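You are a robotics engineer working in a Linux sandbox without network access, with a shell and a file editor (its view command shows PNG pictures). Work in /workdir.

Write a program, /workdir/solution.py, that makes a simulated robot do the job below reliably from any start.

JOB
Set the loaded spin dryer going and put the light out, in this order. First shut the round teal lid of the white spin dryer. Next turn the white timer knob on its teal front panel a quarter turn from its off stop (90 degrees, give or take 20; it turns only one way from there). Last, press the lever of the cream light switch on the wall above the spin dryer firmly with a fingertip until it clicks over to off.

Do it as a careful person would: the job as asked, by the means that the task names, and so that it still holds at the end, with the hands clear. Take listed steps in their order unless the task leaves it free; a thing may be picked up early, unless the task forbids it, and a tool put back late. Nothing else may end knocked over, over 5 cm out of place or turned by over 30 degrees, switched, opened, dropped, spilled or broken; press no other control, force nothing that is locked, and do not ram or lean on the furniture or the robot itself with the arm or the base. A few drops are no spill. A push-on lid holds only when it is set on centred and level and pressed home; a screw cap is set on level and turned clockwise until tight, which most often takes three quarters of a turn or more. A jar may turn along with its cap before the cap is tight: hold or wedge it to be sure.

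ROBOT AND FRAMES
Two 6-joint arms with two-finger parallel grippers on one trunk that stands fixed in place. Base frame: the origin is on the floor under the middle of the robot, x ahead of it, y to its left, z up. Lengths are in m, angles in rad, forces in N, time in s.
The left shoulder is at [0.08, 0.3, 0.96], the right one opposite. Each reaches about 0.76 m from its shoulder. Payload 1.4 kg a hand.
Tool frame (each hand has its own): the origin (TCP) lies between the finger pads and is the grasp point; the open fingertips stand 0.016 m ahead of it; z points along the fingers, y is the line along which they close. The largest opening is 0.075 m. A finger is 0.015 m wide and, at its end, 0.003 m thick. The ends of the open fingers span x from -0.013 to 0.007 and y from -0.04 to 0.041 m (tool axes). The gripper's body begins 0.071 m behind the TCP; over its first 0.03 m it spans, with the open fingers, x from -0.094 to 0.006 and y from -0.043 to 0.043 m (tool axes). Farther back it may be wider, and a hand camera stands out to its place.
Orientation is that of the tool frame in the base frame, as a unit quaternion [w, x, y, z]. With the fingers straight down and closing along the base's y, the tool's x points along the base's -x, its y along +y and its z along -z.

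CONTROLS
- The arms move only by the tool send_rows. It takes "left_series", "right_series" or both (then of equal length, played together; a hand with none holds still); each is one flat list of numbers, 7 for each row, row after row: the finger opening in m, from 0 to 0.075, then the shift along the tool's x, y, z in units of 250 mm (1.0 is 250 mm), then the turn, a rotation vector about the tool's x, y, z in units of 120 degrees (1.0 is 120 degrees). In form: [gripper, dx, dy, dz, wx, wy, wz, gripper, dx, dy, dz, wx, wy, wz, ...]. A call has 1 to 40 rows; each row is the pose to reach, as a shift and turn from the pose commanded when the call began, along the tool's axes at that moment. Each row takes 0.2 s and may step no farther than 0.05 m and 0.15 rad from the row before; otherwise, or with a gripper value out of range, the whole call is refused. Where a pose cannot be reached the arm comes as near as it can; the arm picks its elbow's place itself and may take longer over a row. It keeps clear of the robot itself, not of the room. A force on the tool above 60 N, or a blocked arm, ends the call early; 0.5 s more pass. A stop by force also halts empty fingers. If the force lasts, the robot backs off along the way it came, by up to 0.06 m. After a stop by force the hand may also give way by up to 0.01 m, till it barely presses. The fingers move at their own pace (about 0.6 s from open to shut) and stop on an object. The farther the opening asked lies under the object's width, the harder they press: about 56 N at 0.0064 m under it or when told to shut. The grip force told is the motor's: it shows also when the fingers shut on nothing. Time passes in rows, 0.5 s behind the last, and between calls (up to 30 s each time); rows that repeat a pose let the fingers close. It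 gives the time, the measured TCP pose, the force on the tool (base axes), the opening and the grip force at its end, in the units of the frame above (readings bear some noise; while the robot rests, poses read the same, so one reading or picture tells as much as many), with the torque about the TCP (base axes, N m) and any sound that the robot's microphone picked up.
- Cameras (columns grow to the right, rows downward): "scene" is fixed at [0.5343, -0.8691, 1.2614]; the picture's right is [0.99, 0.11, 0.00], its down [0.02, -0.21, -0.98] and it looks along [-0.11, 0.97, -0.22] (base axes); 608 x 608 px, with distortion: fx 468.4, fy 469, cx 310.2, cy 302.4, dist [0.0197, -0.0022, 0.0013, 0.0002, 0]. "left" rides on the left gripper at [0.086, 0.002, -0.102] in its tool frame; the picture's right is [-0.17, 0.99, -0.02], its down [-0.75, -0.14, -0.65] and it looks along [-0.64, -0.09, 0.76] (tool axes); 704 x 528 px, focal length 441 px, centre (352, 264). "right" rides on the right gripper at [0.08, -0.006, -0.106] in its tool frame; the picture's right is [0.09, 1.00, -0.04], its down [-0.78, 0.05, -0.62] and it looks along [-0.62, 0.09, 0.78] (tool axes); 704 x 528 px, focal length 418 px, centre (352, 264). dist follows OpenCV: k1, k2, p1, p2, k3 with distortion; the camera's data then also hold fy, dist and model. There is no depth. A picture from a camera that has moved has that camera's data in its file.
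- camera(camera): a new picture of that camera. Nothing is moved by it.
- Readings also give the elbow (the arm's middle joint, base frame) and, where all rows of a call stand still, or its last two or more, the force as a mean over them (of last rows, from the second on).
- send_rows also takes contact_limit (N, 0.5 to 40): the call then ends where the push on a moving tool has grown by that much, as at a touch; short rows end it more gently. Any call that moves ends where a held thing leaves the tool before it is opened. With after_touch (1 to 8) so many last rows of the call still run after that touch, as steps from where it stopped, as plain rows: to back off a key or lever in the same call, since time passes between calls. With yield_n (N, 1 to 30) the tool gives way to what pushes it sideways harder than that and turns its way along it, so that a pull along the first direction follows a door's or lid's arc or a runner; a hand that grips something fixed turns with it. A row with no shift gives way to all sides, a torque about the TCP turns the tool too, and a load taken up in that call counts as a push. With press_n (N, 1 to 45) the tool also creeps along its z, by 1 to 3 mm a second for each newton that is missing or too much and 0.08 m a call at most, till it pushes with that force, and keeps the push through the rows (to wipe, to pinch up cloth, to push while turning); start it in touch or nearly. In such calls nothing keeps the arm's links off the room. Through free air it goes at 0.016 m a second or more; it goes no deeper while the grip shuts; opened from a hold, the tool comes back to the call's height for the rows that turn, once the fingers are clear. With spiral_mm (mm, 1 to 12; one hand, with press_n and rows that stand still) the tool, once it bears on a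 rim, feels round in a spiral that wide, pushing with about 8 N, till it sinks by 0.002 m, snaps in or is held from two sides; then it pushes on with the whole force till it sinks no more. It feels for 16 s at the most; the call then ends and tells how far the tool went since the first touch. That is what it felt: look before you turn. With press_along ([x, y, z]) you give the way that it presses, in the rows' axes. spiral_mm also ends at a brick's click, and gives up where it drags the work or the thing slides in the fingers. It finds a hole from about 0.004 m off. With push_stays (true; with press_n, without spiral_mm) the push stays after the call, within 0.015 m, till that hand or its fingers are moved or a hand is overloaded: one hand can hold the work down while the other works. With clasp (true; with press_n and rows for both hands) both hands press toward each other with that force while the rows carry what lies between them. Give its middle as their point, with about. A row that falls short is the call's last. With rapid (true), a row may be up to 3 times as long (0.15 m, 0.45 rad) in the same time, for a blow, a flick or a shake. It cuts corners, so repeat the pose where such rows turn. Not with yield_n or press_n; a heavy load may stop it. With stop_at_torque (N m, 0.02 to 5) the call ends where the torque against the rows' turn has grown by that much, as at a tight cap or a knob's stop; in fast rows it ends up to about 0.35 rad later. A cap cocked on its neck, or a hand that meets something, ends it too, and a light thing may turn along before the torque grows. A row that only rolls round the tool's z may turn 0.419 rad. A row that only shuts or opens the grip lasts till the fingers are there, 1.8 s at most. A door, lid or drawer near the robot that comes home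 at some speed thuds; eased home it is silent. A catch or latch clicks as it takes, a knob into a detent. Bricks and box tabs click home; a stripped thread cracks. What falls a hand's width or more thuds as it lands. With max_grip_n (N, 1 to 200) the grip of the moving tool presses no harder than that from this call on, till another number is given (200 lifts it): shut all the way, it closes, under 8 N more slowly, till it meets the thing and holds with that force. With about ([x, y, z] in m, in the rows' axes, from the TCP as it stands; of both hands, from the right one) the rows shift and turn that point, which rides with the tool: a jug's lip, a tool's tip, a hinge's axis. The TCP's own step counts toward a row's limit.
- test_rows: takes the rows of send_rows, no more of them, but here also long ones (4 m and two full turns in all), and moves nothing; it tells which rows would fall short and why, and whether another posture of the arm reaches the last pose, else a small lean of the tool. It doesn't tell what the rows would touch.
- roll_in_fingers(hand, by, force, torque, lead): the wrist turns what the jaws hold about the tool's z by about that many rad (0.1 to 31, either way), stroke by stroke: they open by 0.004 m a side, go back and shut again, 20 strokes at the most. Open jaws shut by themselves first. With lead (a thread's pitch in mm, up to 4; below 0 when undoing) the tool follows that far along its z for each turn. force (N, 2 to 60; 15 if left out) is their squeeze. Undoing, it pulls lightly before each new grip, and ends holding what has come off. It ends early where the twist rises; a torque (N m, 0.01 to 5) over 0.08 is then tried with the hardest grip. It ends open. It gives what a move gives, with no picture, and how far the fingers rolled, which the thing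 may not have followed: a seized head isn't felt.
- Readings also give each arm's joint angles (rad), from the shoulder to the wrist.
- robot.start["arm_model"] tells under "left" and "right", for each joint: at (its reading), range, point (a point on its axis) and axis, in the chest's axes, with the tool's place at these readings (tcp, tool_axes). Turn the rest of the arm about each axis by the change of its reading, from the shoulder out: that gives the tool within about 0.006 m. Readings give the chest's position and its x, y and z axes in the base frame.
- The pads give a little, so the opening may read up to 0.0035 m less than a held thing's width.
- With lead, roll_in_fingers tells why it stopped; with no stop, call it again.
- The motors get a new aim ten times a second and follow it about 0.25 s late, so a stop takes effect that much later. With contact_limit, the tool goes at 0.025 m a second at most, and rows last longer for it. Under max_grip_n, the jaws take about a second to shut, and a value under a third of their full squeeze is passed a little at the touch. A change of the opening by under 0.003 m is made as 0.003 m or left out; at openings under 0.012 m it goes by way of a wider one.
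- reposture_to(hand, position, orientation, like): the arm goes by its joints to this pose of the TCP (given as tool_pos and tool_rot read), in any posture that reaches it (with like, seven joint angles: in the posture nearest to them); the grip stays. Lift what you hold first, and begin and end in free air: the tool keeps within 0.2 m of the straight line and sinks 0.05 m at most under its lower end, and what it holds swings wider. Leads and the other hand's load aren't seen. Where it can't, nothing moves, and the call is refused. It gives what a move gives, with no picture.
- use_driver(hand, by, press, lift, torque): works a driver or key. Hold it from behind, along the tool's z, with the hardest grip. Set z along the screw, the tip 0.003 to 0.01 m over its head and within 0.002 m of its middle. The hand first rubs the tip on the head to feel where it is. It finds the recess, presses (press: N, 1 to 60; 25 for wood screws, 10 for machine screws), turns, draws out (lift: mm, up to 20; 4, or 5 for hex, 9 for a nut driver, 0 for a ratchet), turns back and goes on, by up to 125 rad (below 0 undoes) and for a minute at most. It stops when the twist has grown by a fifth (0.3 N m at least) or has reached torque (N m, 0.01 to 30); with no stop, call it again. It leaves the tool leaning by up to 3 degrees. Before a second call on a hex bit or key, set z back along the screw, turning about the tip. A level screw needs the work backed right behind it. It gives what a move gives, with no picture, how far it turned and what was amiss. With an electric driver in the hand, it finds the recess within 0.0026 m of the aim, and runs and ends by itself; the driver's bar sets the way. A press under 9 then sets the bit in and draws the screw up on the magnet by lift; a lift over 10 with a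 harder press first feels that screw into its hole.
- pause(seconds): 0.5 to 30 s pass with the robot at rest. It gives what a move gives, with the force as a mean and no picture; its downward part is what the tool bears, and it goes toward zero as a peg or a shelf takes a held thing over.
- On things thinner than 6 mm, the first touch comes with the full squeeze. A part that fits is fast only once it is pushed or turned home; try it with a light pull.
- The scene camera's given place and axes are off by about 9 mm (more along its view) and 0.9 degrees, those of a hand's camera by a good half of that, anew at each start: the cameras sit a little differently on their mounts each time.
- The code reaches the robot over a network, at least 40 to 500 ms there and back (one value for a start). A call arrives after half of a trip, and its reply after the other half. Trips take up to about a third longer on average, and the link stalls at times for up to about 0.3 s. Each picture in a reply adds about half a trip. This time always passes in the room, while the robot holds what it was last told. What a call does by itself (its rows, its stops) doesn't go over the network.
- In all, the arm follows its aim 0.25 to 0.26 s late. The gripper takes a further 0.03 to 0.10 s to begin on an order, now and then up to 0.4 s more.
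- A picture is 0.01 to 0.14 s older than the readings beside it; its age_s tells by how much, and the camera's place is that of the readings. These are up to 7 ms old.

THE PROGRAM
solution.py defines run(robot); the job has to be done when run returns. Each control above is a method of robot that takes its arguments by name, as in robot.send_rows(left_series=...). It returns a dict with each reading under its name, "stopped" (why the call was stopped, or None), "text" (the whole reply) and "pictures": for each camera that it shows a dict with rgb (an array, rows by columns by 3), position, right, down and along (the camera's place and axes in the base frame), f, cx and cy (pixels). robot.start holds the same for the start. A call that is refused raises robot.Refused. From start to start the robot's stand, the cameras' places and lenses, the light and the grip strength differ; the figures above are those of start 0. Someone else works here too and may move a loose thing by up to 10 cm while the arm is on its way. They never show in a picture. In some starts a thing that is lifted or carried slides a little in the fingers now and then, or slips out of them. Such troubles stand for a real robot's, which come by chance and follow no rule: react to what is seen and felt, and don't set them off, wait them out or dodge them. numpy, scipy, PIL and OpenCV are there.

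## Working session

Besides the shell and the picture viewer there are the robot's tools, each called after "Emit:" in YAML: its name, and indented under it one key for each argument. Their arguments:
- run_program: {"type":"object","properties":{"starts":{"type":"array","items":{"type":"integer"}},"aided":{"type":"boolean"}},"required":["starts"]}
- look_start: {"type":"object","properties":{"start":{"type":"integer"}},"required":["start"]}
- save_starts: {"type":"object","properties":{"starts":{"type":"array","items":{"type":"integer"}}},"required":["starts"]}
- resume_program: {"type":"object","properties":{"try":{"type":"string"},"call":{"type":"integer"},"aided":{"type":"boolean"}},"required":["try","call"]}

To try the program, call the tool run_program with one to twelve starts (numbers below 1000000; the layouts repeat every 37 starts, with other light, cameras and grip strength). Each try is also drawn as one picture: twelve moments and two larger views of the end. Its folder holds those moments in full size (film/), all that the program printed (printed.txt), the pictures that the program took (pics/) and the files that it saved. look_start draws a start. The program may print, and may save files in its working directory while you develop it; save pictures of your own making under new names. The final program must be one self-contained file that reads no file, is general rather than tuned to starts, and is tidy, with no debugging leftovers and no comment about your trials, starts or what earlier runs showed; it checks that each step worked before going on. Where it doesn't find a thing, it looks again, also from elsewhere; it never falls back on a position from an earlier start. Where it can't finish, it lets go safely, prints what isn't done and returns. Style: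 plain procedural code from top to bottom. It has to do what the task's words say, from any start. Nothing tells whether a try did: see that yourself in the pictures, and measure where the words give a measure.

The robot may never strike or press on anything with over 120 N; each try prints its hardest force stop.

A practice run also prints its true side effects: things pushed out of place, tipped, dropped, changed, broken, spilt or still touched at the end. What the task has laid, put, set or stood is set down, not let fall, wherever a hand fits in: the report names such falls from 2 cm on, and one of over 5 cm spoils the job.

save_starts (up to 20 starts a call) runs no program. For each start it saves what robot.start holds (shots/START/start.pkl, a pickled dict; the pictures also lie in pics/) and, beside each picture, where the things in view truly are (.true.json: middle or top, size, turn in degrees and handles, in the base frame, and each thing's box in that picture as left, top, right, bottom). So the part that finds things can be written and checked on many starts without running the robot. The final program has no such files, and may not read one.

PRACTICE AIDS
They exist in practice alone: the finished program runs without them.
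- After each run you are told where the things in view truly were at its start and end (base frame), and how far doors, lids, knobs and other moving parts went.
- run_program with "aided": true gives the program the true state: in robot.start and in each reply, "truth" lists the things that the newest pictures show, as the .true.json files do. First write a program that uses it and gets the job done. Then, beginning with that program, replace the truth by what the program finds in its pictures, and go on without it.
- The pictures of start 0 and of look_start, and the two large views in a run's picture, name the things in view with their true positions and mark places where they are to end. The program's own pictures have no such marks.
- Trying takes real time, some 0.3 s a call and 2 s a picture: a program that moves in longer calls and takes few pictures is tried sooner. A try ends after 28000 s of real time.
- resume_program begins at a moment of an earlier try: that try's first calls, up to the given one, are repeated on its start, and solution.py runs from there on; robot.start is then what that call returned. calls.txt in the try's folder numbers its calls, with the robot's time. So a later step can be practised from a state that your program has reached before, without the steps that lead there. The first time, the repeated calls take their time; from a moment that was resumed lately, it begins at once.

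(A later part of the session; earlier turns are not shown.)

View /workdir/tmp/m0.png

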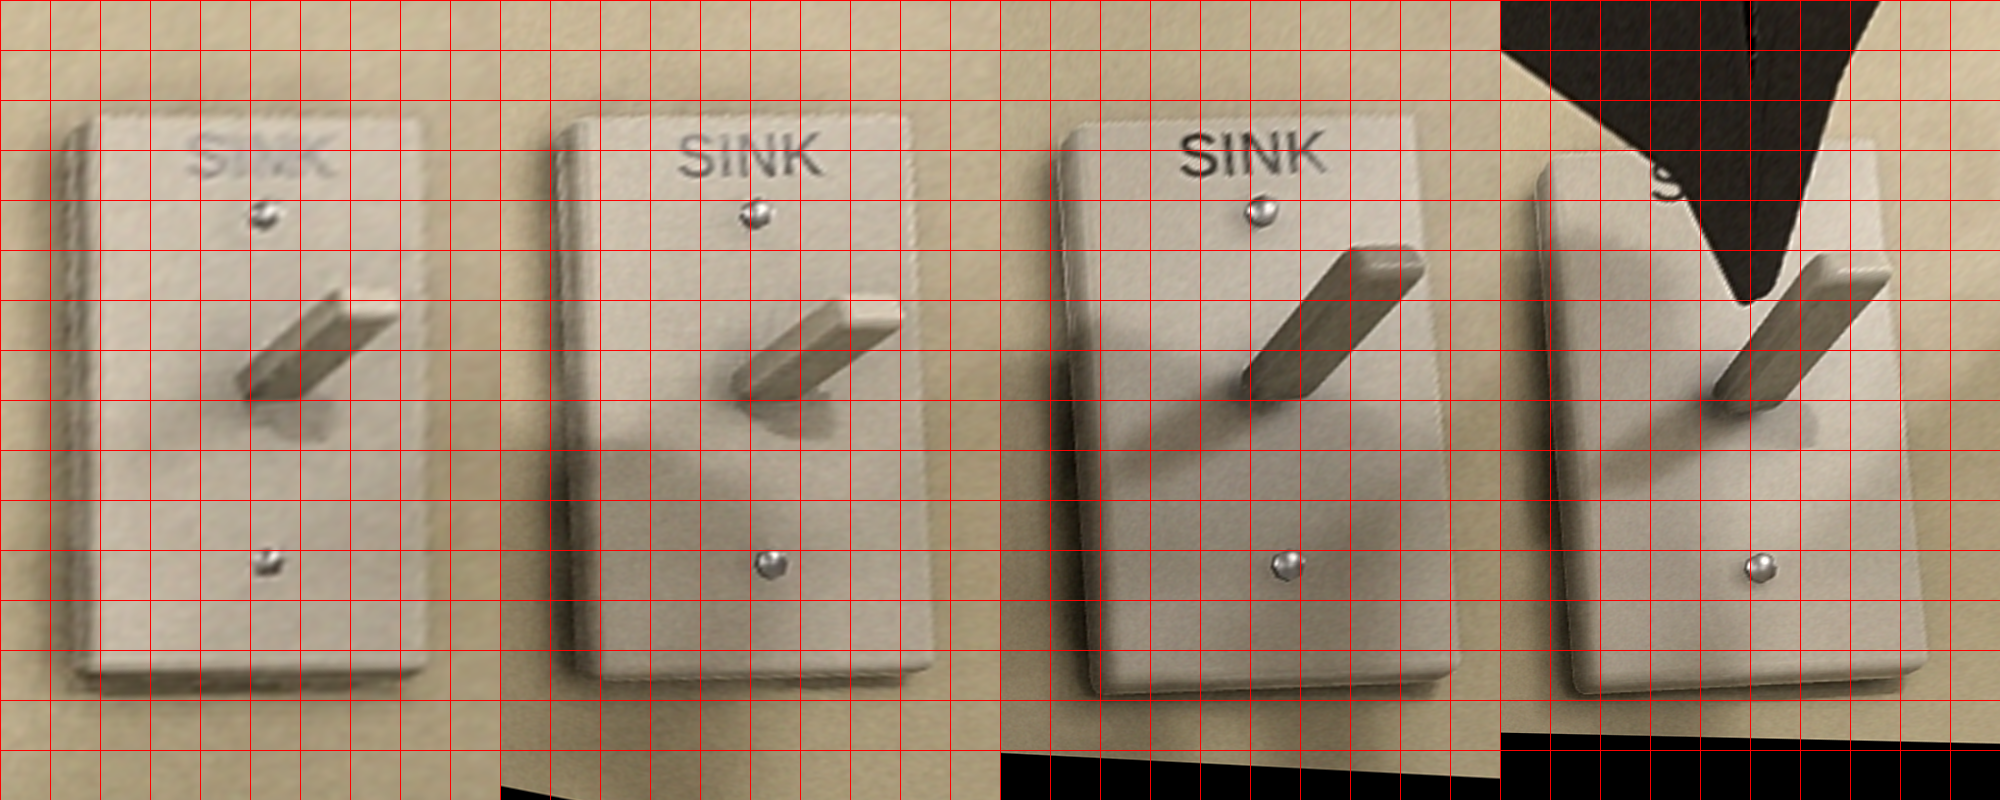

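```bash
cd /workdir; ls; wc -l dev/*.py tmp/*.py; cat dev/kin.py dev/col.py dev/mot.py
```

```text
dev
pics
runs
shots
solution.py
start0
tmp
   43 dev/col.py
   39 dev/ex1.py
   82 dev/ex2.py
   30 dev/ex3.py
   25 dev/ex_lib.py
   52 dev/kin.py
   58 dev/mot.py
  264 dev/vis.py
   46 tmp/cal.py
   26 tmp/common.py
   22 tmp/feas.py
   23 tmp/feas2.py
    9 tmp/mont.py
   14 tmp/t1.py
   20 tmp/t2.py
   13 tmp/t3.py
   18 tmp/t4.py
   20 tmp/t5.py
   12 tmp/v.py
  816 total
import numpy as np
import cv2
from scipy.spatial.transform import Rotation

UP = np.array([0.0, 0.0, 1.0])
FOOT = {"left": np.array([0.06, 0.3, 0.96]), "right": np.array([0.06, -0.3, 0.96])}
SHOULDER, UPPER, FORE, FORE_BEND, WRIST = 0.02, 0.264, 0.2523, 0.240, 0.074
HAND_Z, HAND_X = 0.1665, 0.044
LOW = np.array([-2.58, -1.536, 0.035, -1.536, -1.536, -2.059])
HIGH = np.array([2.58, 2.059, 3.054, 1.536, 1.536, 2.059])

def unit(v):
    v = np.asarray(v, float)
    return v / np.linalg.norm(v, axis=-1, keepdims=True)

def turn(v):
    return Rotation.from_rotvec(v).as_matrix()

def forward(hand, q):
    q = np.asarray(q, float)
    c, s = np.cos(q[..., 0]), np.sin(q[..., 0])
    out, side = np.stack([c, s, 0 * c], -1), np.stack([-s, c, 0 * c], -1)
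    def lean(a):
        return np.sin(a)[..., None] * out + np.cos(a)[..., None] * UP
    shoulder = FOOT[hand] + SHOULDER * out
    elbow = shoulder + UPPER * lean(q[..., 1])
    knuckle = elbow + FORE * lean(q[..., 1] + q[..., 2] - FORE_BEND)
    link = lean(q[..., 1] + q[..., 2] + q[..., 3])
    wrist = knuckle + WRIST * link
    z = np.cos(q[..., 4:5]) * link + np.sin(q[..., 4:5]) * side
    x0 = np.cross(side, link)
    x = np.cos(q[..., 5:6]) * x0 + np.sin(q[..., 5:6]) * np.cross(z, x0)
    return wrist + HAND_Z * z + HAND_X * x, np.stack([x, np.cross(z, x), z], -1), (shoulder, elbow, knuckle, wrist, x0)

def inverse(hand, pos, rot):
    x, z = rot[..., 0], rot[..., 2]
    w = pos - HAND_Z * z - HAND_X * x - FOOT[hand]
    q0 = np.arctan2(w[..., 1], w[..., 0])
    c, s = np.cos(q0), np.sin(q0)
    out, side = np.stack([c, s, 0 * c], -1), np.stack([-s, c, 0 * c], -1)
    q4 = np.arcsin(np.clip((z * side).sum(-1), -1, 1))
    pitch = (np.arctan2((z * out).sum(-1), z[..., 2]) + 1.0) % (2 * np.pi) - 1.0
    r = np.hypot(w[..., 0], w[..., 1]) - SHOULDER - WRIST * np.sin(pitch)
    h = w[..., 2] - WRIST * np.cos(pitch)
    bend = np.arccos(np.clip((r * r + h * h - UPPER ** 2 - FORE ** 2) / (2 * UPPER * FORE), -1, 1))
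    q1 = np.arctan2(r, h) - np.arctan2(FORE * np.sin(bend), UPPER + FORE * np.cos(bend))
    q2 = bend + FORE_BEND
    x0 = np.cross(side, np.sin(pitch)[..., None] * out + np.cos(pitch)[..., None] * UP)
    q5 = np.arctan2((x * np.cross(z, x0)).sum(-1), (x * x0).sum(-1))
    q = np.stack([q0, q1, q2, pitch - q1 - q2, q4, q5], -1)
    spare = np.minimum(np.minimum(q - LOW, HIGH - q).min(-1), bend - 0.25)
    return q, spare
DRUM_X, DRUM_R, DRUM_TOP = 0.195, 0.1705, 0.126
HINGE = np.array([0.36, 0.0, 0.145])
LID_MID, LID_R = 0.165, 0.1634
WALL_X = 0.413

def body(hand, q, gap):
    pos, rot, (shoulder, elbow, knuckle, wrist, x0) = forward(hand, q)
    local = [(0.092, 0, -0.112, 0.025), (0.04, 0, -0.12, 0.012), (-0.044, 0, -0.11, 0.03), (-0.044, 0, -0.165, 0.03)]
    for s in (-1, 1):
        y = gap / 2
        local += [(-0.003, s * (y + 0.002), 0.010, 0.006), (-0.025, s * (y + 0.004), -0.012, 0.006), (0, s * (y + 0.008), -0.02, 0.007),
                  (-0.05, s * (y + 0.008), -0.037, 0.008), (-0.088, s * (y + 0.018), -0.055, 0.008), (0, s * (y + 0.03), -0.06, 0.01),
                  (-0.04, s * (y + 0.03), -0.06, 0.01), (-0.088, s * 0.036, -0.08, 0.01), (0, s * 0.036, -0.08, 0.01)]
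    local = np.array(local)
    pts = [pos[..., None, :] + local[:, :3] @ np.swapaxes(rot, -1, -2)]
    arm = [wrist - 0.06 * x0] + [elbow + t * (knuckle - elbow) for t in (0, 0.25, 0.5, 0.75, 1)] + [0.3 * shoulder + 0.7 * elbow]
    return np.concatenate(pts + [np.stack(arm, -2)], -2), np.r_[local[:, 3], [0.04] * len(arm)]

def box_distance(p, low, high):
    d = np.maximum(np.asarray(low) - p, p - np.asarray(high))
    return np.linalg.norm(np.maximum(d, 0), axis=-1) + np.minimum(d.max(-1), 0)

def can_distance(radial, axial):
    return np.hypot(np.maximum(radial, 0), np.maximum(axial, 0)) + np.minimum(np.maximum(radial, axial), 0)

def lid_axes(a):
    return np.array([[-np.cos(a), 0, np.sin(a)], [0, 1, 0], [np.sin(a), 0, np.cos(a)]])

def clearances(hand, q, gap, o, D, lid):
    pts, radii = body(hand, q, gap)
    p = (pts - o) @ D
    l = (p - HINGE) @ lid_axes(lid).T
    parts = {
        "bar": box_distance(pts, (-0.14, -0.45, 0.80), (0.16, 0.45, 0.88)),
        "trunk": box_distance(pts, (-0.12, -0.09, 0.0), (0.09, 0.09, 1.7)),
        "wall": np.minimum(WALL_X - p[..., 0], box_distance(p, (WALL_X - 0.02, 0.21, -1), (1, 0.30, 2))),
        "shelf": np.minimum(box_distance(p, (0.2, -1, 0.58), (1, 0.065, 1.2)), box_distance(p, (0.33, 0.0, 0.49), (1, 0.05, 0.6))),
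        "sink": box_distance(p, (-0.18, -1, -1), (1, -0.27, 0.22)),
        "drum": np.minimum(can_distance(np.hypot(p[..., 0] - DRUM_X, p[..., 1]) - DRUM_R, p[..., 2] - DRUM_TOP),
                           box_distance(p, (0, -0.083, -0.05), (0.08, 0.083, 0.105))),
        "lid": np.minimum(can_distance(np.hypot(l[..., 0] - LID_MID, l[..., 1]) - LID_R, abs(l[..., 2] + 0.008) - 0.01),
                          box_distance(l, (0.288, -0.042, 0), (0.302, 0.042, 0.034)))}
    return {k: v - radii for k, v in parts.items()}
def frame(z, x_hint):
    z = unit(z)
    y = unit(np.cross(z, x_hint))
    return np.stack([np.cross(y, z), y, np.broadcast_to(z, y.shape)], -1)

def grid(*axes):
    return [g.ravel() for g in np.meshgrid(*axes, indexing="ij")]

def read_pose(job, hand):
    w, x, y, z = job["read"][hand + "_tool_rot"]
    return np.array(job["read"][hand + "_tool_pos"]), Rotation.from_quat([x, y, z, w]).as_matrix()

def clearance(job, hand, q, gap, ignore=()):
    c = clearances(hand, q, gap, *job["dryer"], job["lid"])
    other = "left" if hand == "right" else "right"
    pts, radii = body(hand, q, gap)
    op, orad = body(other, inverse(other, *job["aim"][other])[0], job["gap"][other])
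    k = [0, 2, 4, 13, -7, -6, -4, -2]
    c["arm"] = (np.linalg.norm(pts[..., None, :] - op[k], axis=-1) - 0.06).min(-1) - radii
    return np.min([v.min(-1) for n, v in c.items() if n not in ignore], 0)

def anchor(job, hand):
    pos, rot = read_pose(job, hand)
    x, y, z, w = Rotation.from_matrix(rot).as_quat().tolist()
    job["read"] = job["robot"].reposture_to(hand=hand, position=pos.tolist(), orientation=[w, x, y, z], like=job["read"][hand + "_joint angles"])
    job["aim"][hand] = (pos, rot)

def play(job, hand, pos, rot, gap=None, **options):
    if gap is not None:
        job["gap"][hand] = gap
    for i in range(0, len(pos), 20):
        p, r = pos[i:i + 20], rot[i:i + 20]
        p0, r0 = job["aim"][hand]
        rows = np.c_[np.full(len(p), job["gap"][hand]), (p - p0) @ r0 / 0.25, Rotation.from_matrix(r0.T @ r).as_rotvec() / np.radians(120)]
        job["read"] = job["robot"].send_rows(**{hand + "_series": rows.ravel().tolist()}, **options)
        job["aim"][hand] = (p[-1], r[-1])
        assert not job["read"]["stopped"], job["read"]["text"]

def joint_line(hand, a, b):
    for n in range(2, 200):
        pos, rot, _ = forward(hand, np.linspace(a, b, n))
        twist = Rotation.from_matrix(np.swapaxes(rot[:-1], 1, 2) @ rot[1:]).magnitude()
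        if np.linalg.norm(np.diff(pos, axis=0), axis=1).max() < 0.035 and twist.max() < 0.12 and abs(b - a).max() < 0.15 * n:
            return pos[1:], rot[1:]

def travel(job, hand, goal, gap):
    here = inverse(hand, *job["aim"][hand])[0]
    wide = max(gap, job["gap"][hand])
    rng = np.random.default_rng(0)
    via = np.clip((here + goal) / 2 + rng.normal(size=(300, 6)) * np.linspace(0, 0.7, 300)[:, None], LOW + [0.1, 0.3, 0.5, 0.1, 0.2, 0.1], HIGH - 0.15)
    t = np.linspace(0, 1, 12)[:, None, None]
    path = np.concatenate([here + t * (via - here), via + t * (goal - via)])
    room = clearance(job, hand, path, wide)
    cost = 300 * np.maximum(0.05 - room, 0).mean(0) + 300 * np.maximum(0.03 - room, 0).max(0) + np.linalg.norm(via - here, axis=1) + np.linalg.norm(goal - via, axis=1)
    best = cost.argmin()
    legs = [joint_line(hand, here, via[best]), joint_line(hand, via[best], goal)]
    play(job, hand, *(np.concatenate(part) for part in zip(*legs)), gap)
    return room[:, best].min()
```

```bash
cd /workdir; cat dev/vis.py
```

```text
PANEL_HALF, PANEL_LOW, PANEL_HIGH, PANEL_ROUND = 0.082, -0.0513, 0.0996, 0.0045
WINDOW_HALF, WINDOW_LOW, WINDOW_HIGH = 0.0453, 0.061, 0.088
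KNOB_FOOT_R, KNOB_FACE_R, KNOB_HEIGHT = 0.0205, 0.019, 0.0205
RIM_R, MOUTH_R, BASKET_R, BASKET_TOP = 0.16, 0.1494, 0.119, 0.105
SKIRT_Z = -0.277
LID_UNDER, LID_OVER = -0.017, -0.008

def project(cam, points):
    d = (points - cam["position"]) @ np.stack([cam["right"], cam["down"], cam["along"]], -1)
    depth = np.maximum(d[..., 2], 0.35 * np.linalg.norm(d, axis=-1))
    x, y = d[..., 0] / depth, d[..., 1] / depth
    k1, k2, p1, p2, k3 = cam.get("dist", np.zeros(5))
    r2 = np.minimum(x * x + y * y, 1.5)
    g = 1 + r2 * (k1 + r2 * (k2 + r2 * k3))
    u = x * g + 2 * p1 * x * y + p2 * (r2 + 2 * x * x)
    v = y * g + p1 * (r2 + 2 * y * y) + 2 * p2 * x * y
    return np.stack([cam["f"] * u + cam["cx"] - 0.5, cam.get("fy", cam["f"]) * v + cam["cy"] - 0.5], -1)

def moved(cam, shift, spin):
    r = turn(spin)
    return dict(cam, position=cam["position"] + shift, **{k: r @ cam[k] for k in ("right", "down", "along")})

def sample(image, uv, outside=0.0):
    flat = uv.reshape(-1, 2).astype(np.float32)
    padded = np.resize(flat, (-(-len(flat) // 1024), 1024, 2))
    values = cv2.remap(image, padded, None, cv2.INTER_LINEAR, borderMode=cv2.BORDER_CONSTANT, borderValue=(outside,) * 3)
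    return values.reshape(-1, *image.shape[2:])[:len(flat)].reshape(uv.shape[:-1] + image.shape[2:])

def prepare(picture, name, reading):
    cam = {k: np.asarray(v, float) if k in ("position", "right", "down", "along") else v for k, v in picture.items()}
    rgb = cv2.GaussianBlur(np.asarray(picture["rgb"], np.float32), (0, 0), 0.8) + 12
    cam.update(name=name, log=np.log(rgb), teal=np.log((rgb[..., 1] + rgb[..., 2]) / (2 * rgb[..., 0])))
    cam["grey"] = cam["log"].mean(-1)
    free = np.ones(rgb.shape[:2], np.float32)
    if name != "scene":
        w, x, y, z = reading[name + "_tool_rot"]
        pos, rot = np.array(reading[name + "_tool_pos"]), Rotation.from_quat([x, y, z, w]).as_matrix()
        half = reading[name + "_finger_gap"] / 2
        finger = np.array([(0.003, 0, 0.016), (0.003, 0.003, 0.016), (0.006, 0.04, -0.055), (-0.05, 0, -0.03), (-0.094, 0, -0.05), (0.006, 0, -0.07), (0.006, 0.04, -0.07)]) + (0, half, 0)
        rail = np.array([(0.006, y, z) for y in (-0.07, 0.07) for z in (-0.062, -0.1)])
        for shape in (finger, finger * (1, -1, 1), rail):
            cv2.fillConvexPoly(free, cv2.convexHull(project(cam, pos + shape @ rot.T).astype(np.int32)), 0)
        near = cv2.erode(free, np.ones((45, 45), np.uint8)) < 0.5
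        black = (rgb.max(-1) < 85) & (cam["teal"] < 0.45)
        free = cv2.erode((~((near & black) | (cv2.dilate(free, np.ones((15, 15), np.uint8)) < 0.5))).astype(np.float32), np.ones((7, 7), np.uint8))
        cam.update(tool=(pos, rot), joints=inverse(name, pos, rot)[0], half_gap=half)
    cam["free"] = free
    return cam

def ring(n):
    a = (np.arange(n) + 0.5) * 2 * np.pi / n
    return np.stack([np.cos(a), np.sin(a), 0 * a], -1), np.stack([-np.sin(a), np.cos(a), 0 * a], -1)

def behind_drum(eye, p):
    steps = p + np.linspace(0.02, 0.5, 25)[:, None, None] * unit(eye - p)
    drum = (np.hypot(steps[..., 0] - DRUM_X, steps[..., 1]) < DRUM_R - 0.003) & (steps[..., 2] < DRUM_TOP - 0.003)
    return drum.any(0)

def dryer_outline(eye, lid):
    """Edges seen from eye, as (kind, points, tangents, outward directions); the lid's are in its own frame."""
    parts = []
    def add(kind, p, tangent, outward, keep=True):
        keep = np.broadcast_to(keep, len(p))
        parts.append((kind, p[keep], np.broadcast_to(tangent, p.shape)[keep], np.broadcast_to(outward, p.shape)[keep]))
    X, Y, Z = np.eye(3)
    for side, edge, run, a, b, window, c, d in ((Y, PANEL_HALF, Z, PANEL_LOW, PANEL_HIGH, WINDOW_HALF, WINDOW_LOW, WINDOW_HIGH), (-Y, PANEL_HALF, Z, PANEL_LOW, PANEL_HIGH, WINDOW_HALF, WINDOW_LOW, WINDOW_HIGH),
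                                  (Z, PANEL_HIGH, Y, -PANEL_HALF, PANEL_HALF, WINDOW_HIGH, -WINDOW_HALF, WINDOW_HALF), (-Z, -PANEL_LOW, Y, -PANEL_HALF, PANEL_HALF, -WINDOW_LOW, -WINDOW_HALF, WINDOW_HALF)):
        p = edge * side + np.linspace(a + 0.012, b - 0.012, 14)[:, None] * run
        if eye @ side > edge:
            p[:, 0] = DRUM_X - np.sqrt(DRUM_R ** 2 - p[:, 1] ** 2)
            add("teal", p, run, X, ~behind_drum(eye, p))
        elif eye[0] < 0:
            p += PANEL_ROUND * (X - side)
            normal = unit(np.cross(eye - p, run))
            normal *= np.sign(normal @ side)[:, None]
            add("teal", p + PANEL_ROUND * normal, run, normal)
        p = window * side + np.linspace(c + 0.004, d - 0.004, 8 if d - c > 0.05 else 3)[:, None] * run
        add("teal", p, run, -side, -eye[0] > 1.3 * eye @ eye)
    out, along = (v[:, [2, 0, 1]] for v in ring(24))
    foot, face = KNOB_FOOT_R * out, KNOB_FACE_R * out - KNOB_HEIGHT * X
    flank = ((eye - foot) * (out - X * (KNOB_FOOT_R - KNOB_FACE_R) / KNOB_HEIGHT)).sum(-1) > 0
    add("knob", np.where(flank[:, None], foot, face), along, -out, -eye[0] > 0.4 * np.linalg.norm(eye))
    axis = DRUM_X * X
    flat = (eye - axis) * (1, 1, 0)
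    for sign in (-1, 1):
        out = turn(sign * Z * np.arccos(min(DRUM_R / np.linalg.norm(flat), 1))) @ unit(flat)
        p = axis + DRUM_R * out + np.linspace(SKIRT_Z + 0.02, DRUM_TOP - 0.02, 18)[:, None] * Z
        add("plain", p, Z, out, (p[:, 2] < PANEL_LOW - 0.1) | (out[0] > -0.6))
    out, along = ring(48)
    facing = (eye - axis - DRUM_R * out)
    facing = (unit(facing) * out).sum(-1)
    add("teal", axis + DRUM_R * out + SKIRT_Z * Z, along, Z, facing > 0.15)
    if eye[2] > DRUM_TOP + 0.2 * np.linalg.norm(flat):
        add("plain", axis + RIM_R * out + DRUM_TOP * Z, along, out, facing < -0.5)
        add("plain", axis + MOUTH_R * out + DRUM_TOP * Z, along, out, facing > 0.0)
        p = axis + BASKET_R * out + BASKET_TOP * Z
        mouth = p + (eye - p) * (DRUM_TOP - BASKET_TOP) / (eye[2] - BASKET_TOP) - axis
        add("plain", p, along, out, (facing < -0.3) & (np.hypot(mouth[:, 0], mouth[:, 1]) < MOUTH_R - 0.01))
    if lid is not None:
        eye = lid_axes(lid) @ (eye - HINGE)
        p = LID_MID * X + LID_R * out
        flank = ((eye - p) * out).sum(-1) > 0
        over = np.where(flank, eye[2] < LID_OVER, eye[2] > LID_OVER)
        p[:, 2] = np.where(over, LID_OVER, LID_UNDER)
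        add("lid", p, along, np.where(over[:, None], Z, -Z), flank | (abs(eye[2] - LID_OVER) > 0.02))
    return parts

def placed(kind, p, origin, axes, lid):
    return origin + (HINGE + p @ lid_axes(lid) if kind == "lid" else p) @ axes.T

def picture_normals(cam, p, ahead, outward):
    uv = project(cam, p)
    t = unit(project(cam, ahead) - uv + 1e-12)
    n = t[..., ::-1] * (1, -1)
    return uv, n * np.sign((n * (project(cam, outward) - uv)).sum(-1))[..., None]

def edge_strength(cam, kind, uv, normal, reach):
    steps = np.arange(-reach - 2, reach + 3.0)
    spots = uv[:, None, None] + steps[:, None, None] * normal[:, None, None] + np.array([-2.0, 0, 2])[:, None] * (normal[:, ::-1] * (1, -1))[:, None, None]
    free = sample(cam["free"], spots).min(2) > 0.99
    colour = sample(cam["log"], spots).mean(2)
    change = np.linalg.norm(colour[:, 2:] - colour[:, :-2], axis=-1)
    if kind == "plain":
        strength = change / 0.25
    elif kind == "black":
        strength = (colour[:, 2:] - colour[:, :-2]).mean(-1) / 0.2
    else:
        teal = sample(cam["teal"], spots).mean(2)
        strength = (teal[:, :-2] - teal[:, 2:]) / (0.1 if kind == "lid" else 0.25)
    return np.maximum(strength, 0) * (free[:, 2:] & free[:, :-2]), free[:, reach + 2]

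def snap(cam, kind, uv, normal, reach):
    strength, visible = edge_strength(cam, kind, uv, normal, reach)
    offsets = np.arange(-reach, reach + 1.0)
    before, at, after = strength[:, :-2], strength[:, 1:-1], strength[:, 2:]
    score = np.minimum(at, 1.0 + 0.1 * at) * (at >= before) * (at > after) * np.exp(-0.5 * (offsets / reach) ** 2)
    k = np.arange(len(uv)), score.argmax(1)
    fine = 0.5 * (before[k] - after[k]) / np.minimum(before[k] - 2 * at[k] + after[k], -1e-6)
    found = visible & (score[k] > 0) & (at[k] > 0.35)
    return uv + (offsets[k[1]] + np.clip(fine, -1, 1))[:, None] * normal, found, visible

def match_edges(cam, outline, origin, axes, lid, reach):
    matches, shown = [], 0
    for kind, p, tangent, outward in outline((cam["position"] - origin) @ axes, lid):
        if len(p):
            uv, normal = picture_normals(cam, *(placed(kind, v, origin, axes, lid) for v in (p, p + 0.001 * tangent, p + 0.001 * outward)))
            seen, found, visible = snap(cam, kind, uv, normal, reach)
            matches.append((np.full(found.sum(), kind), p[found], seen[found], normal[found]))
            shown += visible.sum()
    return [np.concatenate(m) for m in zip(*matches)], shown

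def misfit(cam, matches, origin, axes, lid):
    kind, p, seen, normal = matches
    if lid is not None:
        p = np.where((kind == "lid")[:, None], HINGE + p @ lid_axes(lid), p)
    return ((project(cam, origin + p @ axes.T) - seen) * normal).sum(-1)

def descend(residuals, x, spread, scale):
    """Robust Gauss-Newton steps on pixel residuals, with x drawn toward zero by its spread."""
    for _ in range(3):
        r = residuals(x)
        jac = np.stack([(residuals(x + step) - r) / 1e-5 for step in 1e-5 * np.eye(len(x))], -1)
        weight = 1 / (1 + (r / scale) ** 2) ** 2 / (1.5 + scale) ** 2
        x = x - np.linalg.solve(jac.T @ (weight[:, None] * jac) + np.diag(spread ** -2.0), jac.T @ (weight * r) + x / spread ** 2)
    return x

def patch_points():
    y, z = grid(np.linspace(-0.07, 0.07, 6), np.linspace(-0.037, 0.095, 6))
    bare = (np.hypot(y, z) > 0.035) & ((abs(y) > 0.05) | (abs(z - 0.073) > 0.016))
    teal = np.stack([0 * y + 0.003, y, z], -1)[bare]
    a, z = grid(np.radians(np.arange(-60, 61, 15)), [-0.2, -0.14, 0.125])
    b, w = grid(np.radians([-52, 52]), [-0.08, -0.03, 0.02, 0.07])
    a, z = np.r_[a, b], np.r_[z, w]
    white = np.r_[np.stack([DRUM_X - 0.16 * np.cos(a), 0.16 * np.sin(a), z], -1), (DRUM_X, 0, DRUM_TOP) + 0.152 * ring(20)[0]]
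    dark = (DRUM_X, 0, BASKET_TOP) + np.r_[0.03 * ring(4)[0], 0.075 * ring(12)[0]]
    return teal, white, dark

def patch_score(cam, spots):
    teal = np.clip((cam["teal"] - 0.3) / 0.25, 0, 1)
    light = np.clip((cam["grey"] - np.median(cam["grey"][cam["free"] > 0]) + 0.55) / 0.5, 0, 1)
    maps = (2 * teal - 0.6, (1 - teal) * light - teal - 0.5, (1 - teal) * (1 - light) - 0.4)
    return sum(w * sample(cv2.GaussianBlur((m * cam["free"]).astype(np.float32), (0, 0), 2), uv).mean(-1) for w, m, uv in zip((1, 1.3, 0.7), maps, spots))

def spot_dryer(cam):
    v, u = np.nonzero(cam["teal"][::7, ::7] > 0.42)
    if len(u) < 5:
        return []
    pick = np.linspace(0, len(u) - 1, min(len(u), 400)).astype(int)
    u, v = 7.0 * u[pick], 7.0 * v[pick]
    rays = unit(cam["along"] + np.outer(u - cam["cx"], cam["right"]) / cam["f"] + np.outer(v - cam["cy"], cam["down"]) / cam["f"])
    spots = (cam["position"] + rays[:, None] * np.geomspace(0.25, 3.2, 50)[:, None]).reshape(-1, 3) - 0.04 * UP
    spots = spots[(np.hypot(spots[:, 0], spots[:, 1]) < 1.0) & (abs(spots[:, 2] - 0.7) < 0.25)]
    found = []
    for yaw in np.radians(np.arange(-180, 180, 8)):
        axes = turn(yaw * UP)
        front = spots[unit((spots - cam["position"]) * (1, 1, 0)) @ axes[:, 0] > 0.2]
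        if len(front):
            score = patch_score(cam, [project(cam, front[:, None] + p @ axes.T) for p in patch_points()])
            found.append((score.max(), np.r_[front[score.argmax()], yaw]))
    return [pose for score, pose in sorted(found, key=lambda f: -f[0])[:3]]

def align(cam, origin, axes):
    """The turn of the camera that lays the dryer's patches on its picture."""
    a, b = grid(*[np.radians(np.arange(-10, 10.1, 1.0))] * 2)
    spins = np.outer(a, cam["right"]) + np.outer(b, cam["down"])
    spots = [project(cam, cam["position"] + (origin + p @ axes.T - cam["position"]) @ turn(spins)) for p in patch_points()]
    return spins[(patch_score(cam, spots) - 3 * (a * a + b * b)).argmax()]

def lid_scores(cam, origin, axes, angles):
    scores = []
    for lid in angles:
        kind, p, tangent, outward = dryer_outline((cam["position"] - origin) @ axes, lid)[-1]
        uv, normal = picture_normals(cam, *(placed(kind, v, origin, axes, lid) for v in (p, p + 0.001 * tangent, p + 0.001 * outward)))
        scores.append(np.clip(edge_strength(cam, kind, uv, normal, 2)[0].max(1) - 0.2, 0, 0.6).sum() / 0.6 / 48 if len(p) else 0)
    return np.array(scores)

def fit_pose(cam, outline, origin, axes, lid, spread, reaches, start=None):
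    """Fits the camera's shift and turn and the lid's angle; gives the corrected camera."""
    x = np.zeros(7) if start is None else start
    def state(x):
        return moved(cam, x[:3], x[3:6]), None if lid is None else lid + x[6]
    for reach in reaches:
        c, l = state(x)
        matches, shown = match_edges(c, outline, origin, axes, l, reach)
        def residuals(x):
            c, l = state(x)
            return misfit(c, matches, origin, axes, l)
        x = descend(residuals, x, np.asarray(spread), 0.5 * reach)
    r = residuals(x)
    return x, (abs(r) < 1.5).sum(), shown

FINGER_EDGE = np.array([(0.004, 0.017, -0.034), (0.004, 0.0075, -0.010), (0.004, 0.003, 0.016), (0.004, 0, 0.016), (-0.005, 0, 0.016), (-0.018, 0, 0.001)])
OPEN = 0.075

def finger_outline(eye, lid):
    parts = []
    for side in (-1, 1):
        corners = (FINGER_EDGE + (0, OPEN / 2, 0)) * (1, side, 1)
        for a, b, outward in zip(corners, corners[1:], ((0, side, 0), (0, side, 0), (0, 0, 1), (0, -side, 0), (0, -side, 0))):
            p = a + np.linspace(0.2, 0.8, 6)[:, None] * (b - a)
            parts.append(("black", p, np.tile(unit(b - a), (6, 1)), np.tile(outward, (6, 1))))
    return parts

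def best_shifts(cam, outline, origin, axes, shifts):
    """Scores shifts of a thing by the contrast across its outline."""
    score, count = 0, 0
    for kind, p, tangent, outward in outline((cam["position"] - origin) @ axes, None):
        normal = picture_normals(cam, *(origin + v @ axes.T for v in (p, p + 0.001 * tangent, p + 0.001 * outward)))[1]
        uv = project(cam, origin + p @ axes.T + shifts[:, None])
        step = sample(cam["log"], uv + 3 * normal) - sample(cam["log"], uv - 3 * normal)
        contrast = step.mean(-1) / 0.5 if kind == "black" else np.linalg.norm(step, axis=-1) / 0.2
        score = score + (np.clip(contrast, -1, 1) * (sample(cam["free"], uv + 4 * normal) * sample(cam["free"], uv - 4 * normal) > 0.99)).sum(-1)
        count += len(p)
    return score / count

def mount_error(views):
    """How far a hand's camera sits from its given place (tool axes), by the open fingers in its pictures."""
    cam = dict(views[0], log=np.mean([v["log"] for v in views], 0), free=np.ones_like(views[0]["free"]))
    pos, rot = cam["tool"]
    across = np.arange(-0.012, 0.0121, 0.001)
    shifts = np.stack(grid(across, across, np.arange(-0.015, 0.0151, 0.003)), -1) @ np.stack([cam["right"], cam["down"], cam["along"]])
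    shift = -shifts[best_shifts(cam, finger_outline, pos, rot, shifts).argmax()]
    x, good, shown = fit_pose(cam, finger_outline, pos, rot, None, [0.005] * 3 + [0.005] * 4, [6, 4, 3], np.r_[shift, 0, 0, 0, 0])
    return x[:3] @ rot, x[3:6] @ rot, good / shown
```

```bash
cd /workdir; cat dev/ex_lib.py dev/ex2.py dev/ex3.py; cat tmp/common.py tmp/v.py tmp/mont.py
```

```text
import pickle
np.set_printoptions(precision=4,suppress=True,linewidth=200)
def pose_of(r,hand):
    w,x,y,z=r[hand+"_tool_rot"]
    return np.array(r[hand+"_tool_pos"]),Rotation.from_quat([x,y,z,w]).as_matrix()
def quat(R):
    x,y,z,w=Rotation.from_matrix(R).as_quat(); return [float(w),float(x),float(y),float(z)]
def true_frame(r):
    T={t['name']:t for t in (r['truth']['things'] if isinstance(r['truth'],dict) else r['truth'])}
    L=T['spin dryer lid'];K=T['spin dryer timer']
    v=np.array(L['pivot'])-K['pivot']; a=np.arctan2(v[1],v[0])
    return np.array(K['pivot']),turn(UP*a),np.radians(L['now'])
def rows_for(cmd,poses,gap):
    out=[]
    for p,R in poses:
        out+= [gap]+list(cmd[1].T@(p-cmd[0])/0.25)+list(Rotation.from_matrix(cmd[1].T@R).as_rotvec()/np.radians(120))
    return [float(v) for v in out]
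def jpath(hand,qa,qb):
    n=2
    while True:
        P,R,_=forward(hand,np.linspace(qa,qb,n))
        if np.linalg.norm(np.diff(P,axis=0),axis=1).max()<0.04 and Rotation.from_matrix(R[:-1].transpose(0,2,1)@R[1:]).magnitude().max()<0.12: return list(zip(P[1:],R[1:]))
        n+=1
def aim(z,xhint):
    z=unit(z);x=unit(xhint-z*(z@xhint));return np.stack([x,np.cross(z,x),z],-1)
def things(r):
    return {t['name']:t for t in (r['truth']['things'] if isinstance(r['truth'],dict) else r['truth'])}
def run(robot):
    r=robot.start
    o,D,lid=true_frame(r)
    log=[];cmd={};gaps={'left':.075,'right':.075}
    def show(h,r,tag=''):
        pm,Rm=pose_of(r,h);T=things(r)
        extra=[l for l in r['text'].split('\n') if not l.startswith(('left','right','chest','time'))]
        print(tag,'t',r['time_s'],'pos',(pm-o)@D,'err',(pm-cmd[h][0])@D,np.degrees(Rotation.from_matrix(Rm@cmd[h][1].T).as_rotvec()@D).round(1),'F',(r[h+'_contact_force']@D).round(1),'M',(r[h+'_moment']@D).round(2),'g',r[h+'_finger_gap'],r[h+'_gripper_force'],r['stopped'],[T[k]['now'] if k in T else None for k in ['spin dryer lid','spin dryer timer','sink light switch']],extra,[k for k in r if 'sound' in k])
    def send(h,poses,gap=None,tag='',**kw):
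        if gap is not None: gaps[h]=gap
        for i in range(0,len(poses),25):
            r=robot.send_rows(**{h+'_series':rows_for(cmd[h],poses[i:i+25],gaps[h])},**kw); cmd[h]=poses[i:i+25][-1]
            show(h,r,tag)
        return r
    def go(h,p,R,gap=None,tag=''):
        qb,m=inverse(h,p,R)
        assert m>0,(tag,qb)
        return send(h,jpath(h,inverse(h,*cmd[h])[0],qb),gap,tag)
    def pic(*cs):
        for c in cs: log.append((robot.pause(seconds=.5),robot.camera(camera=c)))
    def tuck(h,yaw=None):
        go(h,*forward(h,[inverse(h,*cmd[h])[0][0] if yaw is None else yaw,-.6,2.2,1.0,0,0])[:2],tag='tuck')
    for h in ['left','right']:
        p,R=pose_of(r,h);p=p+[0,0,0.02]
        r=robot.reposture_to(hand=h,position=p.tolist(),orientation=quat(R)); cmd[h]=(p,R)
        tuck(h)
    pic('scene','left','right')
    h='left'
    def hook(a,overlap,psi=.5,th=.4):
        L=lid_axes(a).T;e=np.array([np.sin(psi),np.cos(psi),0]);n=UP
        z=-e*np.cos(th)+n*np.sin(th);b=e*np.sin(th)+n*np.cos(th)
        p=np.array([LID_MID,0,0])+(LID_R-overlap)*e+0.028*n-b*.0375-z*.016
        z,y=D@L@z,D@L@b
        return o+D@(HINGE+L@p),np.stack([np.cross(y,z),y,z],-1)
    go(h,*hook(lid-.15,-.07),tag='prehook');pic('left')
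    go(h,*hook(lid,-.05),tag='prehook');pic('left')
    send(h,[hook(lid,v) for v in np.linspace(-.05,.035,7)],tag='in');pic('left','scene')
    aa=np.linspace(lid,.6,5)
    for a,b in zip(aa,aa[1:]): send(h,[hook(v,.035) for v in np.linspace(a,b,6)],tag='arc%.1f'%np.degrees(b))
    send(h,[hook(.62,v) for v in np.linspace(.035,-.07,5)],tag='out');pic('left')
    tuck(h)
    def press(a):
        tip=o+D@(HINGE+lid_axes(a).T@[.255,.05,.003]);u=unit((tip-FOOT[h])*[1,1,0])
        R=aim(u*(0.9+max(a,0)*.9)-UP,-u);return tip-R@[-.003,0,.016],R
    go(h,*press(.95),gap=0,tag='above')
    aa=np.radians([54,30,20,10,5,2,0,-2,-4,-6,-8])
    for a,b in zip(aa,aa[1:]):
        r=send(h,[press(v) for v in np.linspace(a,b,6)],tag='press%.1f'%np.degrees(b))
        if r['stopped']: return
    pic('left','scene')
    go(h,*press(.4),tag='up');tuck(h);pic('scene')
    h='right'
    def knob(a,back):
        R=D@turn([a,0,0])@aim(np.array([np.cos(.5),0,-np.sin(.5)]),-UP)
        return o+D@[-.014,0,0]-R@[-.003,0,.007+back],R
    go(h,*knob(0.1,.12),tag='pre');pic('right')
    go(h,*knob(0.1,.05),tag='pre');pic('right')
    send(h,[knob(0.1,b) for b in np.linspace(.05,0,5)],gap=.06,tag='in');pic('right')
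    send(h,[knob(0.1,0)]*5,gap=0,tag='grip',max_grip_n=30);pic('right')
    aa=np.linspace(.1,.9,5)
    for a,b in zip(aa,aa[1:]): send(h,[knob(v,0) for v in np.linspace(a,b,4)],tag='turn%.1f'%np.degrees(b-.1))
    pic('right')
    send(h,[knob(0.9,0)]*4,gap=0.06,tag='open')
    show(h,robot.pause(seconds=10))
    send(h,[knob(v,0) for v in np.linspace(.9,.1,9)],tag='back')
    send(h,[knob(0.1,0)]*5,gap=0,tag='grip')
    for a,b in zip(aa,aa[1:]): send(h,[knob(v,0) for v in np.linspace(a,b,4)],tag='turn%.1f'%np.degrees(b-.1))
    send(h,[knob(0.9,0)]*4,gap=0.075,tag='open')
    go(h,*knob(0.9,.05));pic('right');go(h,*knob(0.1,.12));pic('right');tuck(h)
    show(h,robot.pause(seconds=30))
    h='left'
    S=o+D@[.408,.14,.575];u=unit((S-FOOT[h])*[1,1,0]);R=aim(u-UP*.2,-UP)
    def sw(out,up): return S+D@[-.014,0,up]+u*(.014-out)/(u@D[:,0])-R@[.003,0,.016],R
    tuck(h,np.arctan2(u[1],u[0]))
    go(h,*sw(.08,.03),tag='sw');pic('left');go(h,*sw(.03,.03),tag='sw');pic('left')
    for d in [.01,.005,0,-.005,-.01,.005]: go(h,*sw(d,.03),tag='sw%.3f'%d)
    pic('left')
    for d in [.02,.015,.01,.005,0,-.005,-.01,-.015,-.02]: go(h,*sw(.005,d),tag='dn%.3f'%d)
    pic('left');go(h,*sw(.03,0));go(h,*sw(.03,.03));pic('left','scene')
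    pickle.dump(log,open('log.pkl','wb'))
def run(robot):
    r=robot.start
    o,D,lid=true_frame(r)
    job={'robot':robot,'read':r,'aim':{},'gap':{'left':.075,'right':.075},'dryer':(o,D),'lid':lid}
    log=[]
    def pic(c):
        log.append((c,{k:v for k,v in robot.pause(seconds=.5).items() if k!='truth'},robot.camera(camera=c)['pictures'][c]))
    for c in r['pictures']: log.append((c,{k:v for k,v in r.items() if k!='pictures'},r['pictures'][c]))
    for h in ['left','right']: anchor(job,h)
    for h in ['left','right']:
        q=inverse(h,*job['aim'][h])[0]
        play(job,h,*joint_line(h,q,np.array([q[0],-.6,2.2,1.0,0,0])))
    pic('scene')
    rng=np.random.default_rng(1)
    for h in ['left','right']:
        T=o+D@[.12,0,.1]
        d=T-FOOT[h];tk=np.array([np.arctan2(d[1],d[0]),-.6,2.2,1.0,0,0])
        travel(job,h,tk,.075);pic(h)
        C=T+rng.uniform([-.6,-.6,0],[.6,.6,.5],(4000,3))
        dist=np.linalg.norm(C-T,axis=1);C=C[(dist>.33)&(dist<.6)]
        R=frame(T-C,-UP)@turn(rng.normal(size=(len(C),1))*UP*.6)@turn([0,.45,0])
        q,m=inverse(h,C-R@[.083,0,-.104],R)
        q=q[(m>.15)&(clearance(job,h,q,.075)>.06)&(q[:,1]>-.9)]
        chosen=[tk]
        for k in range(5):
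            if len(q)==0: break
            g=q[np.min([np.linalg.norm(q-c,axis=1) for c in chosen],0).argmax()];chosen.append(g)
            print(h,g,travel(job,h,g,.075),read_pose(job,h)[0]-job['aim'][h][0]);pic(h)
        travel(job,h,tk,.075)
    pickle.dump((o,D,lid,log),open('log.pkl','wb'))
import json,pickle,numpy as np,glob,os
def truth(s):
    T={}
    for c in ['scene','right','left']:
        for t in json.load(open(f'/workdir/shots/{s}/pics/000_{c}.true.json'))['things']:
            T.setdefault(t['name'],t)
    return T
def start(s): return pickle.load(open(f'/workdir/shots/{s}/start.pkl','rb'))
def allstarts(): return sorted(int(os.path.basename(p)) for p in glob.glob('/workdir/shots/*'))
import cv2
np.set_printoptions(precision=4,suppress=True,linewidth=200)
def frame_of(T):
    L=T['spin dryer lid'];K=T['spin dryer timer']
    v=np.array(L['pivot'])-K['pivot']; a=np.arctan2(v[1],v[0])
    return np.array(K['pivot']),a
def Rz(a): return np.array([[np.cos(a),-np.sin(a),0],[np.sin(a),np.cos(a),0],[0,0,1]])
def proj(p,X):
    d=X-p['position']; z=d@p['along']; x=d@p['right']/z; y=d@p['down']/z
    if 'dist' in p:
        k1,k2,p1,p2,k3=p['dist']; r2=x*x+y*y; g=1+k1*r2+k2*r2**2+k3*r2**3
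        x,y=x*g+2*p1*x*y+p2*(r2+2*x*x), y*g+p1*(r2+2*y*y)+2*p2*x*y
    return np.stack([p['f']*x+p['cx'],p.get('fy',p['f'])*y+p['cy']],-1)
def rect(p,o,u,v,ur,vr,res):
    U,V=np.meshgrid(np.arange(*ur,res),np.arange(*vr,res))
    q=proj(p,o+U[...,None]*u+V[...,None]*v).astype(np.float32)
    return cv2.remap(p['rgb'],q[...,0],q[...,1],cv2.INTER_CUBIC)[...,::-1]
from common import *
from mont import mont
import time
for f in ['kin','ex_lib','col','mot','vis']: exec(open(f'/workdir/dev/{f}.py').read())
def draw(cam,o,D,lid,outline=None,txt=''):
    im=np.ascontiguousarray(cam['rgb'][...,::-1]).copy()
    im[cam['free']<.5]=im[cam['free']<.5]//2+np.array([60,0,0],np.uint8)
    for kind,p,_,_ in (outline or dryer_outline)((cam['position']-o)@D,lid):
        for u in project(cam,placed(kind,p,o,D,lid)):
            if abs(u).max()<2000: cv2.circle(im,tuple(int(round(k)) for k in u),2,{'teal':(0,0,255),'lid':(255,0,255),'plain':(0,255,255)}.get(kind,(0,255,0)),-1)
    cv2.putText(im,txt,(5,25),0,.8,(0,255,0),2)
    return im
import sys,cv2,numpy as np
def mont(ims,cols,w=None,out='/workdir/tmp/m0.png'):
    if w: ims=[cv2.resize(i,(w,int(i.shape[0]*w/i.shape[1])),interpolation=cv2.INTER_AREA) for i in ims]
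    H=max(i.shape[0] for i in ims);W=max(i.shape[1] for i in ims)
    rows=-(-len(ims)//cols); M=np.zeros((rows*H,cols*W,3),np.uint8)
    for k,i in enumerate(ims): M[k//cols*H:k//cols*H+i.shape[0],k%cols*W:k%cols*W+i.shape[1]]=i
    cv2.imwrite(out,M)
if __name__=='__main__':
    mont([cv2.imread(f) for f in sys.argv[3:]],int(sys.argv[1]),int(sys.argv[2]))
```

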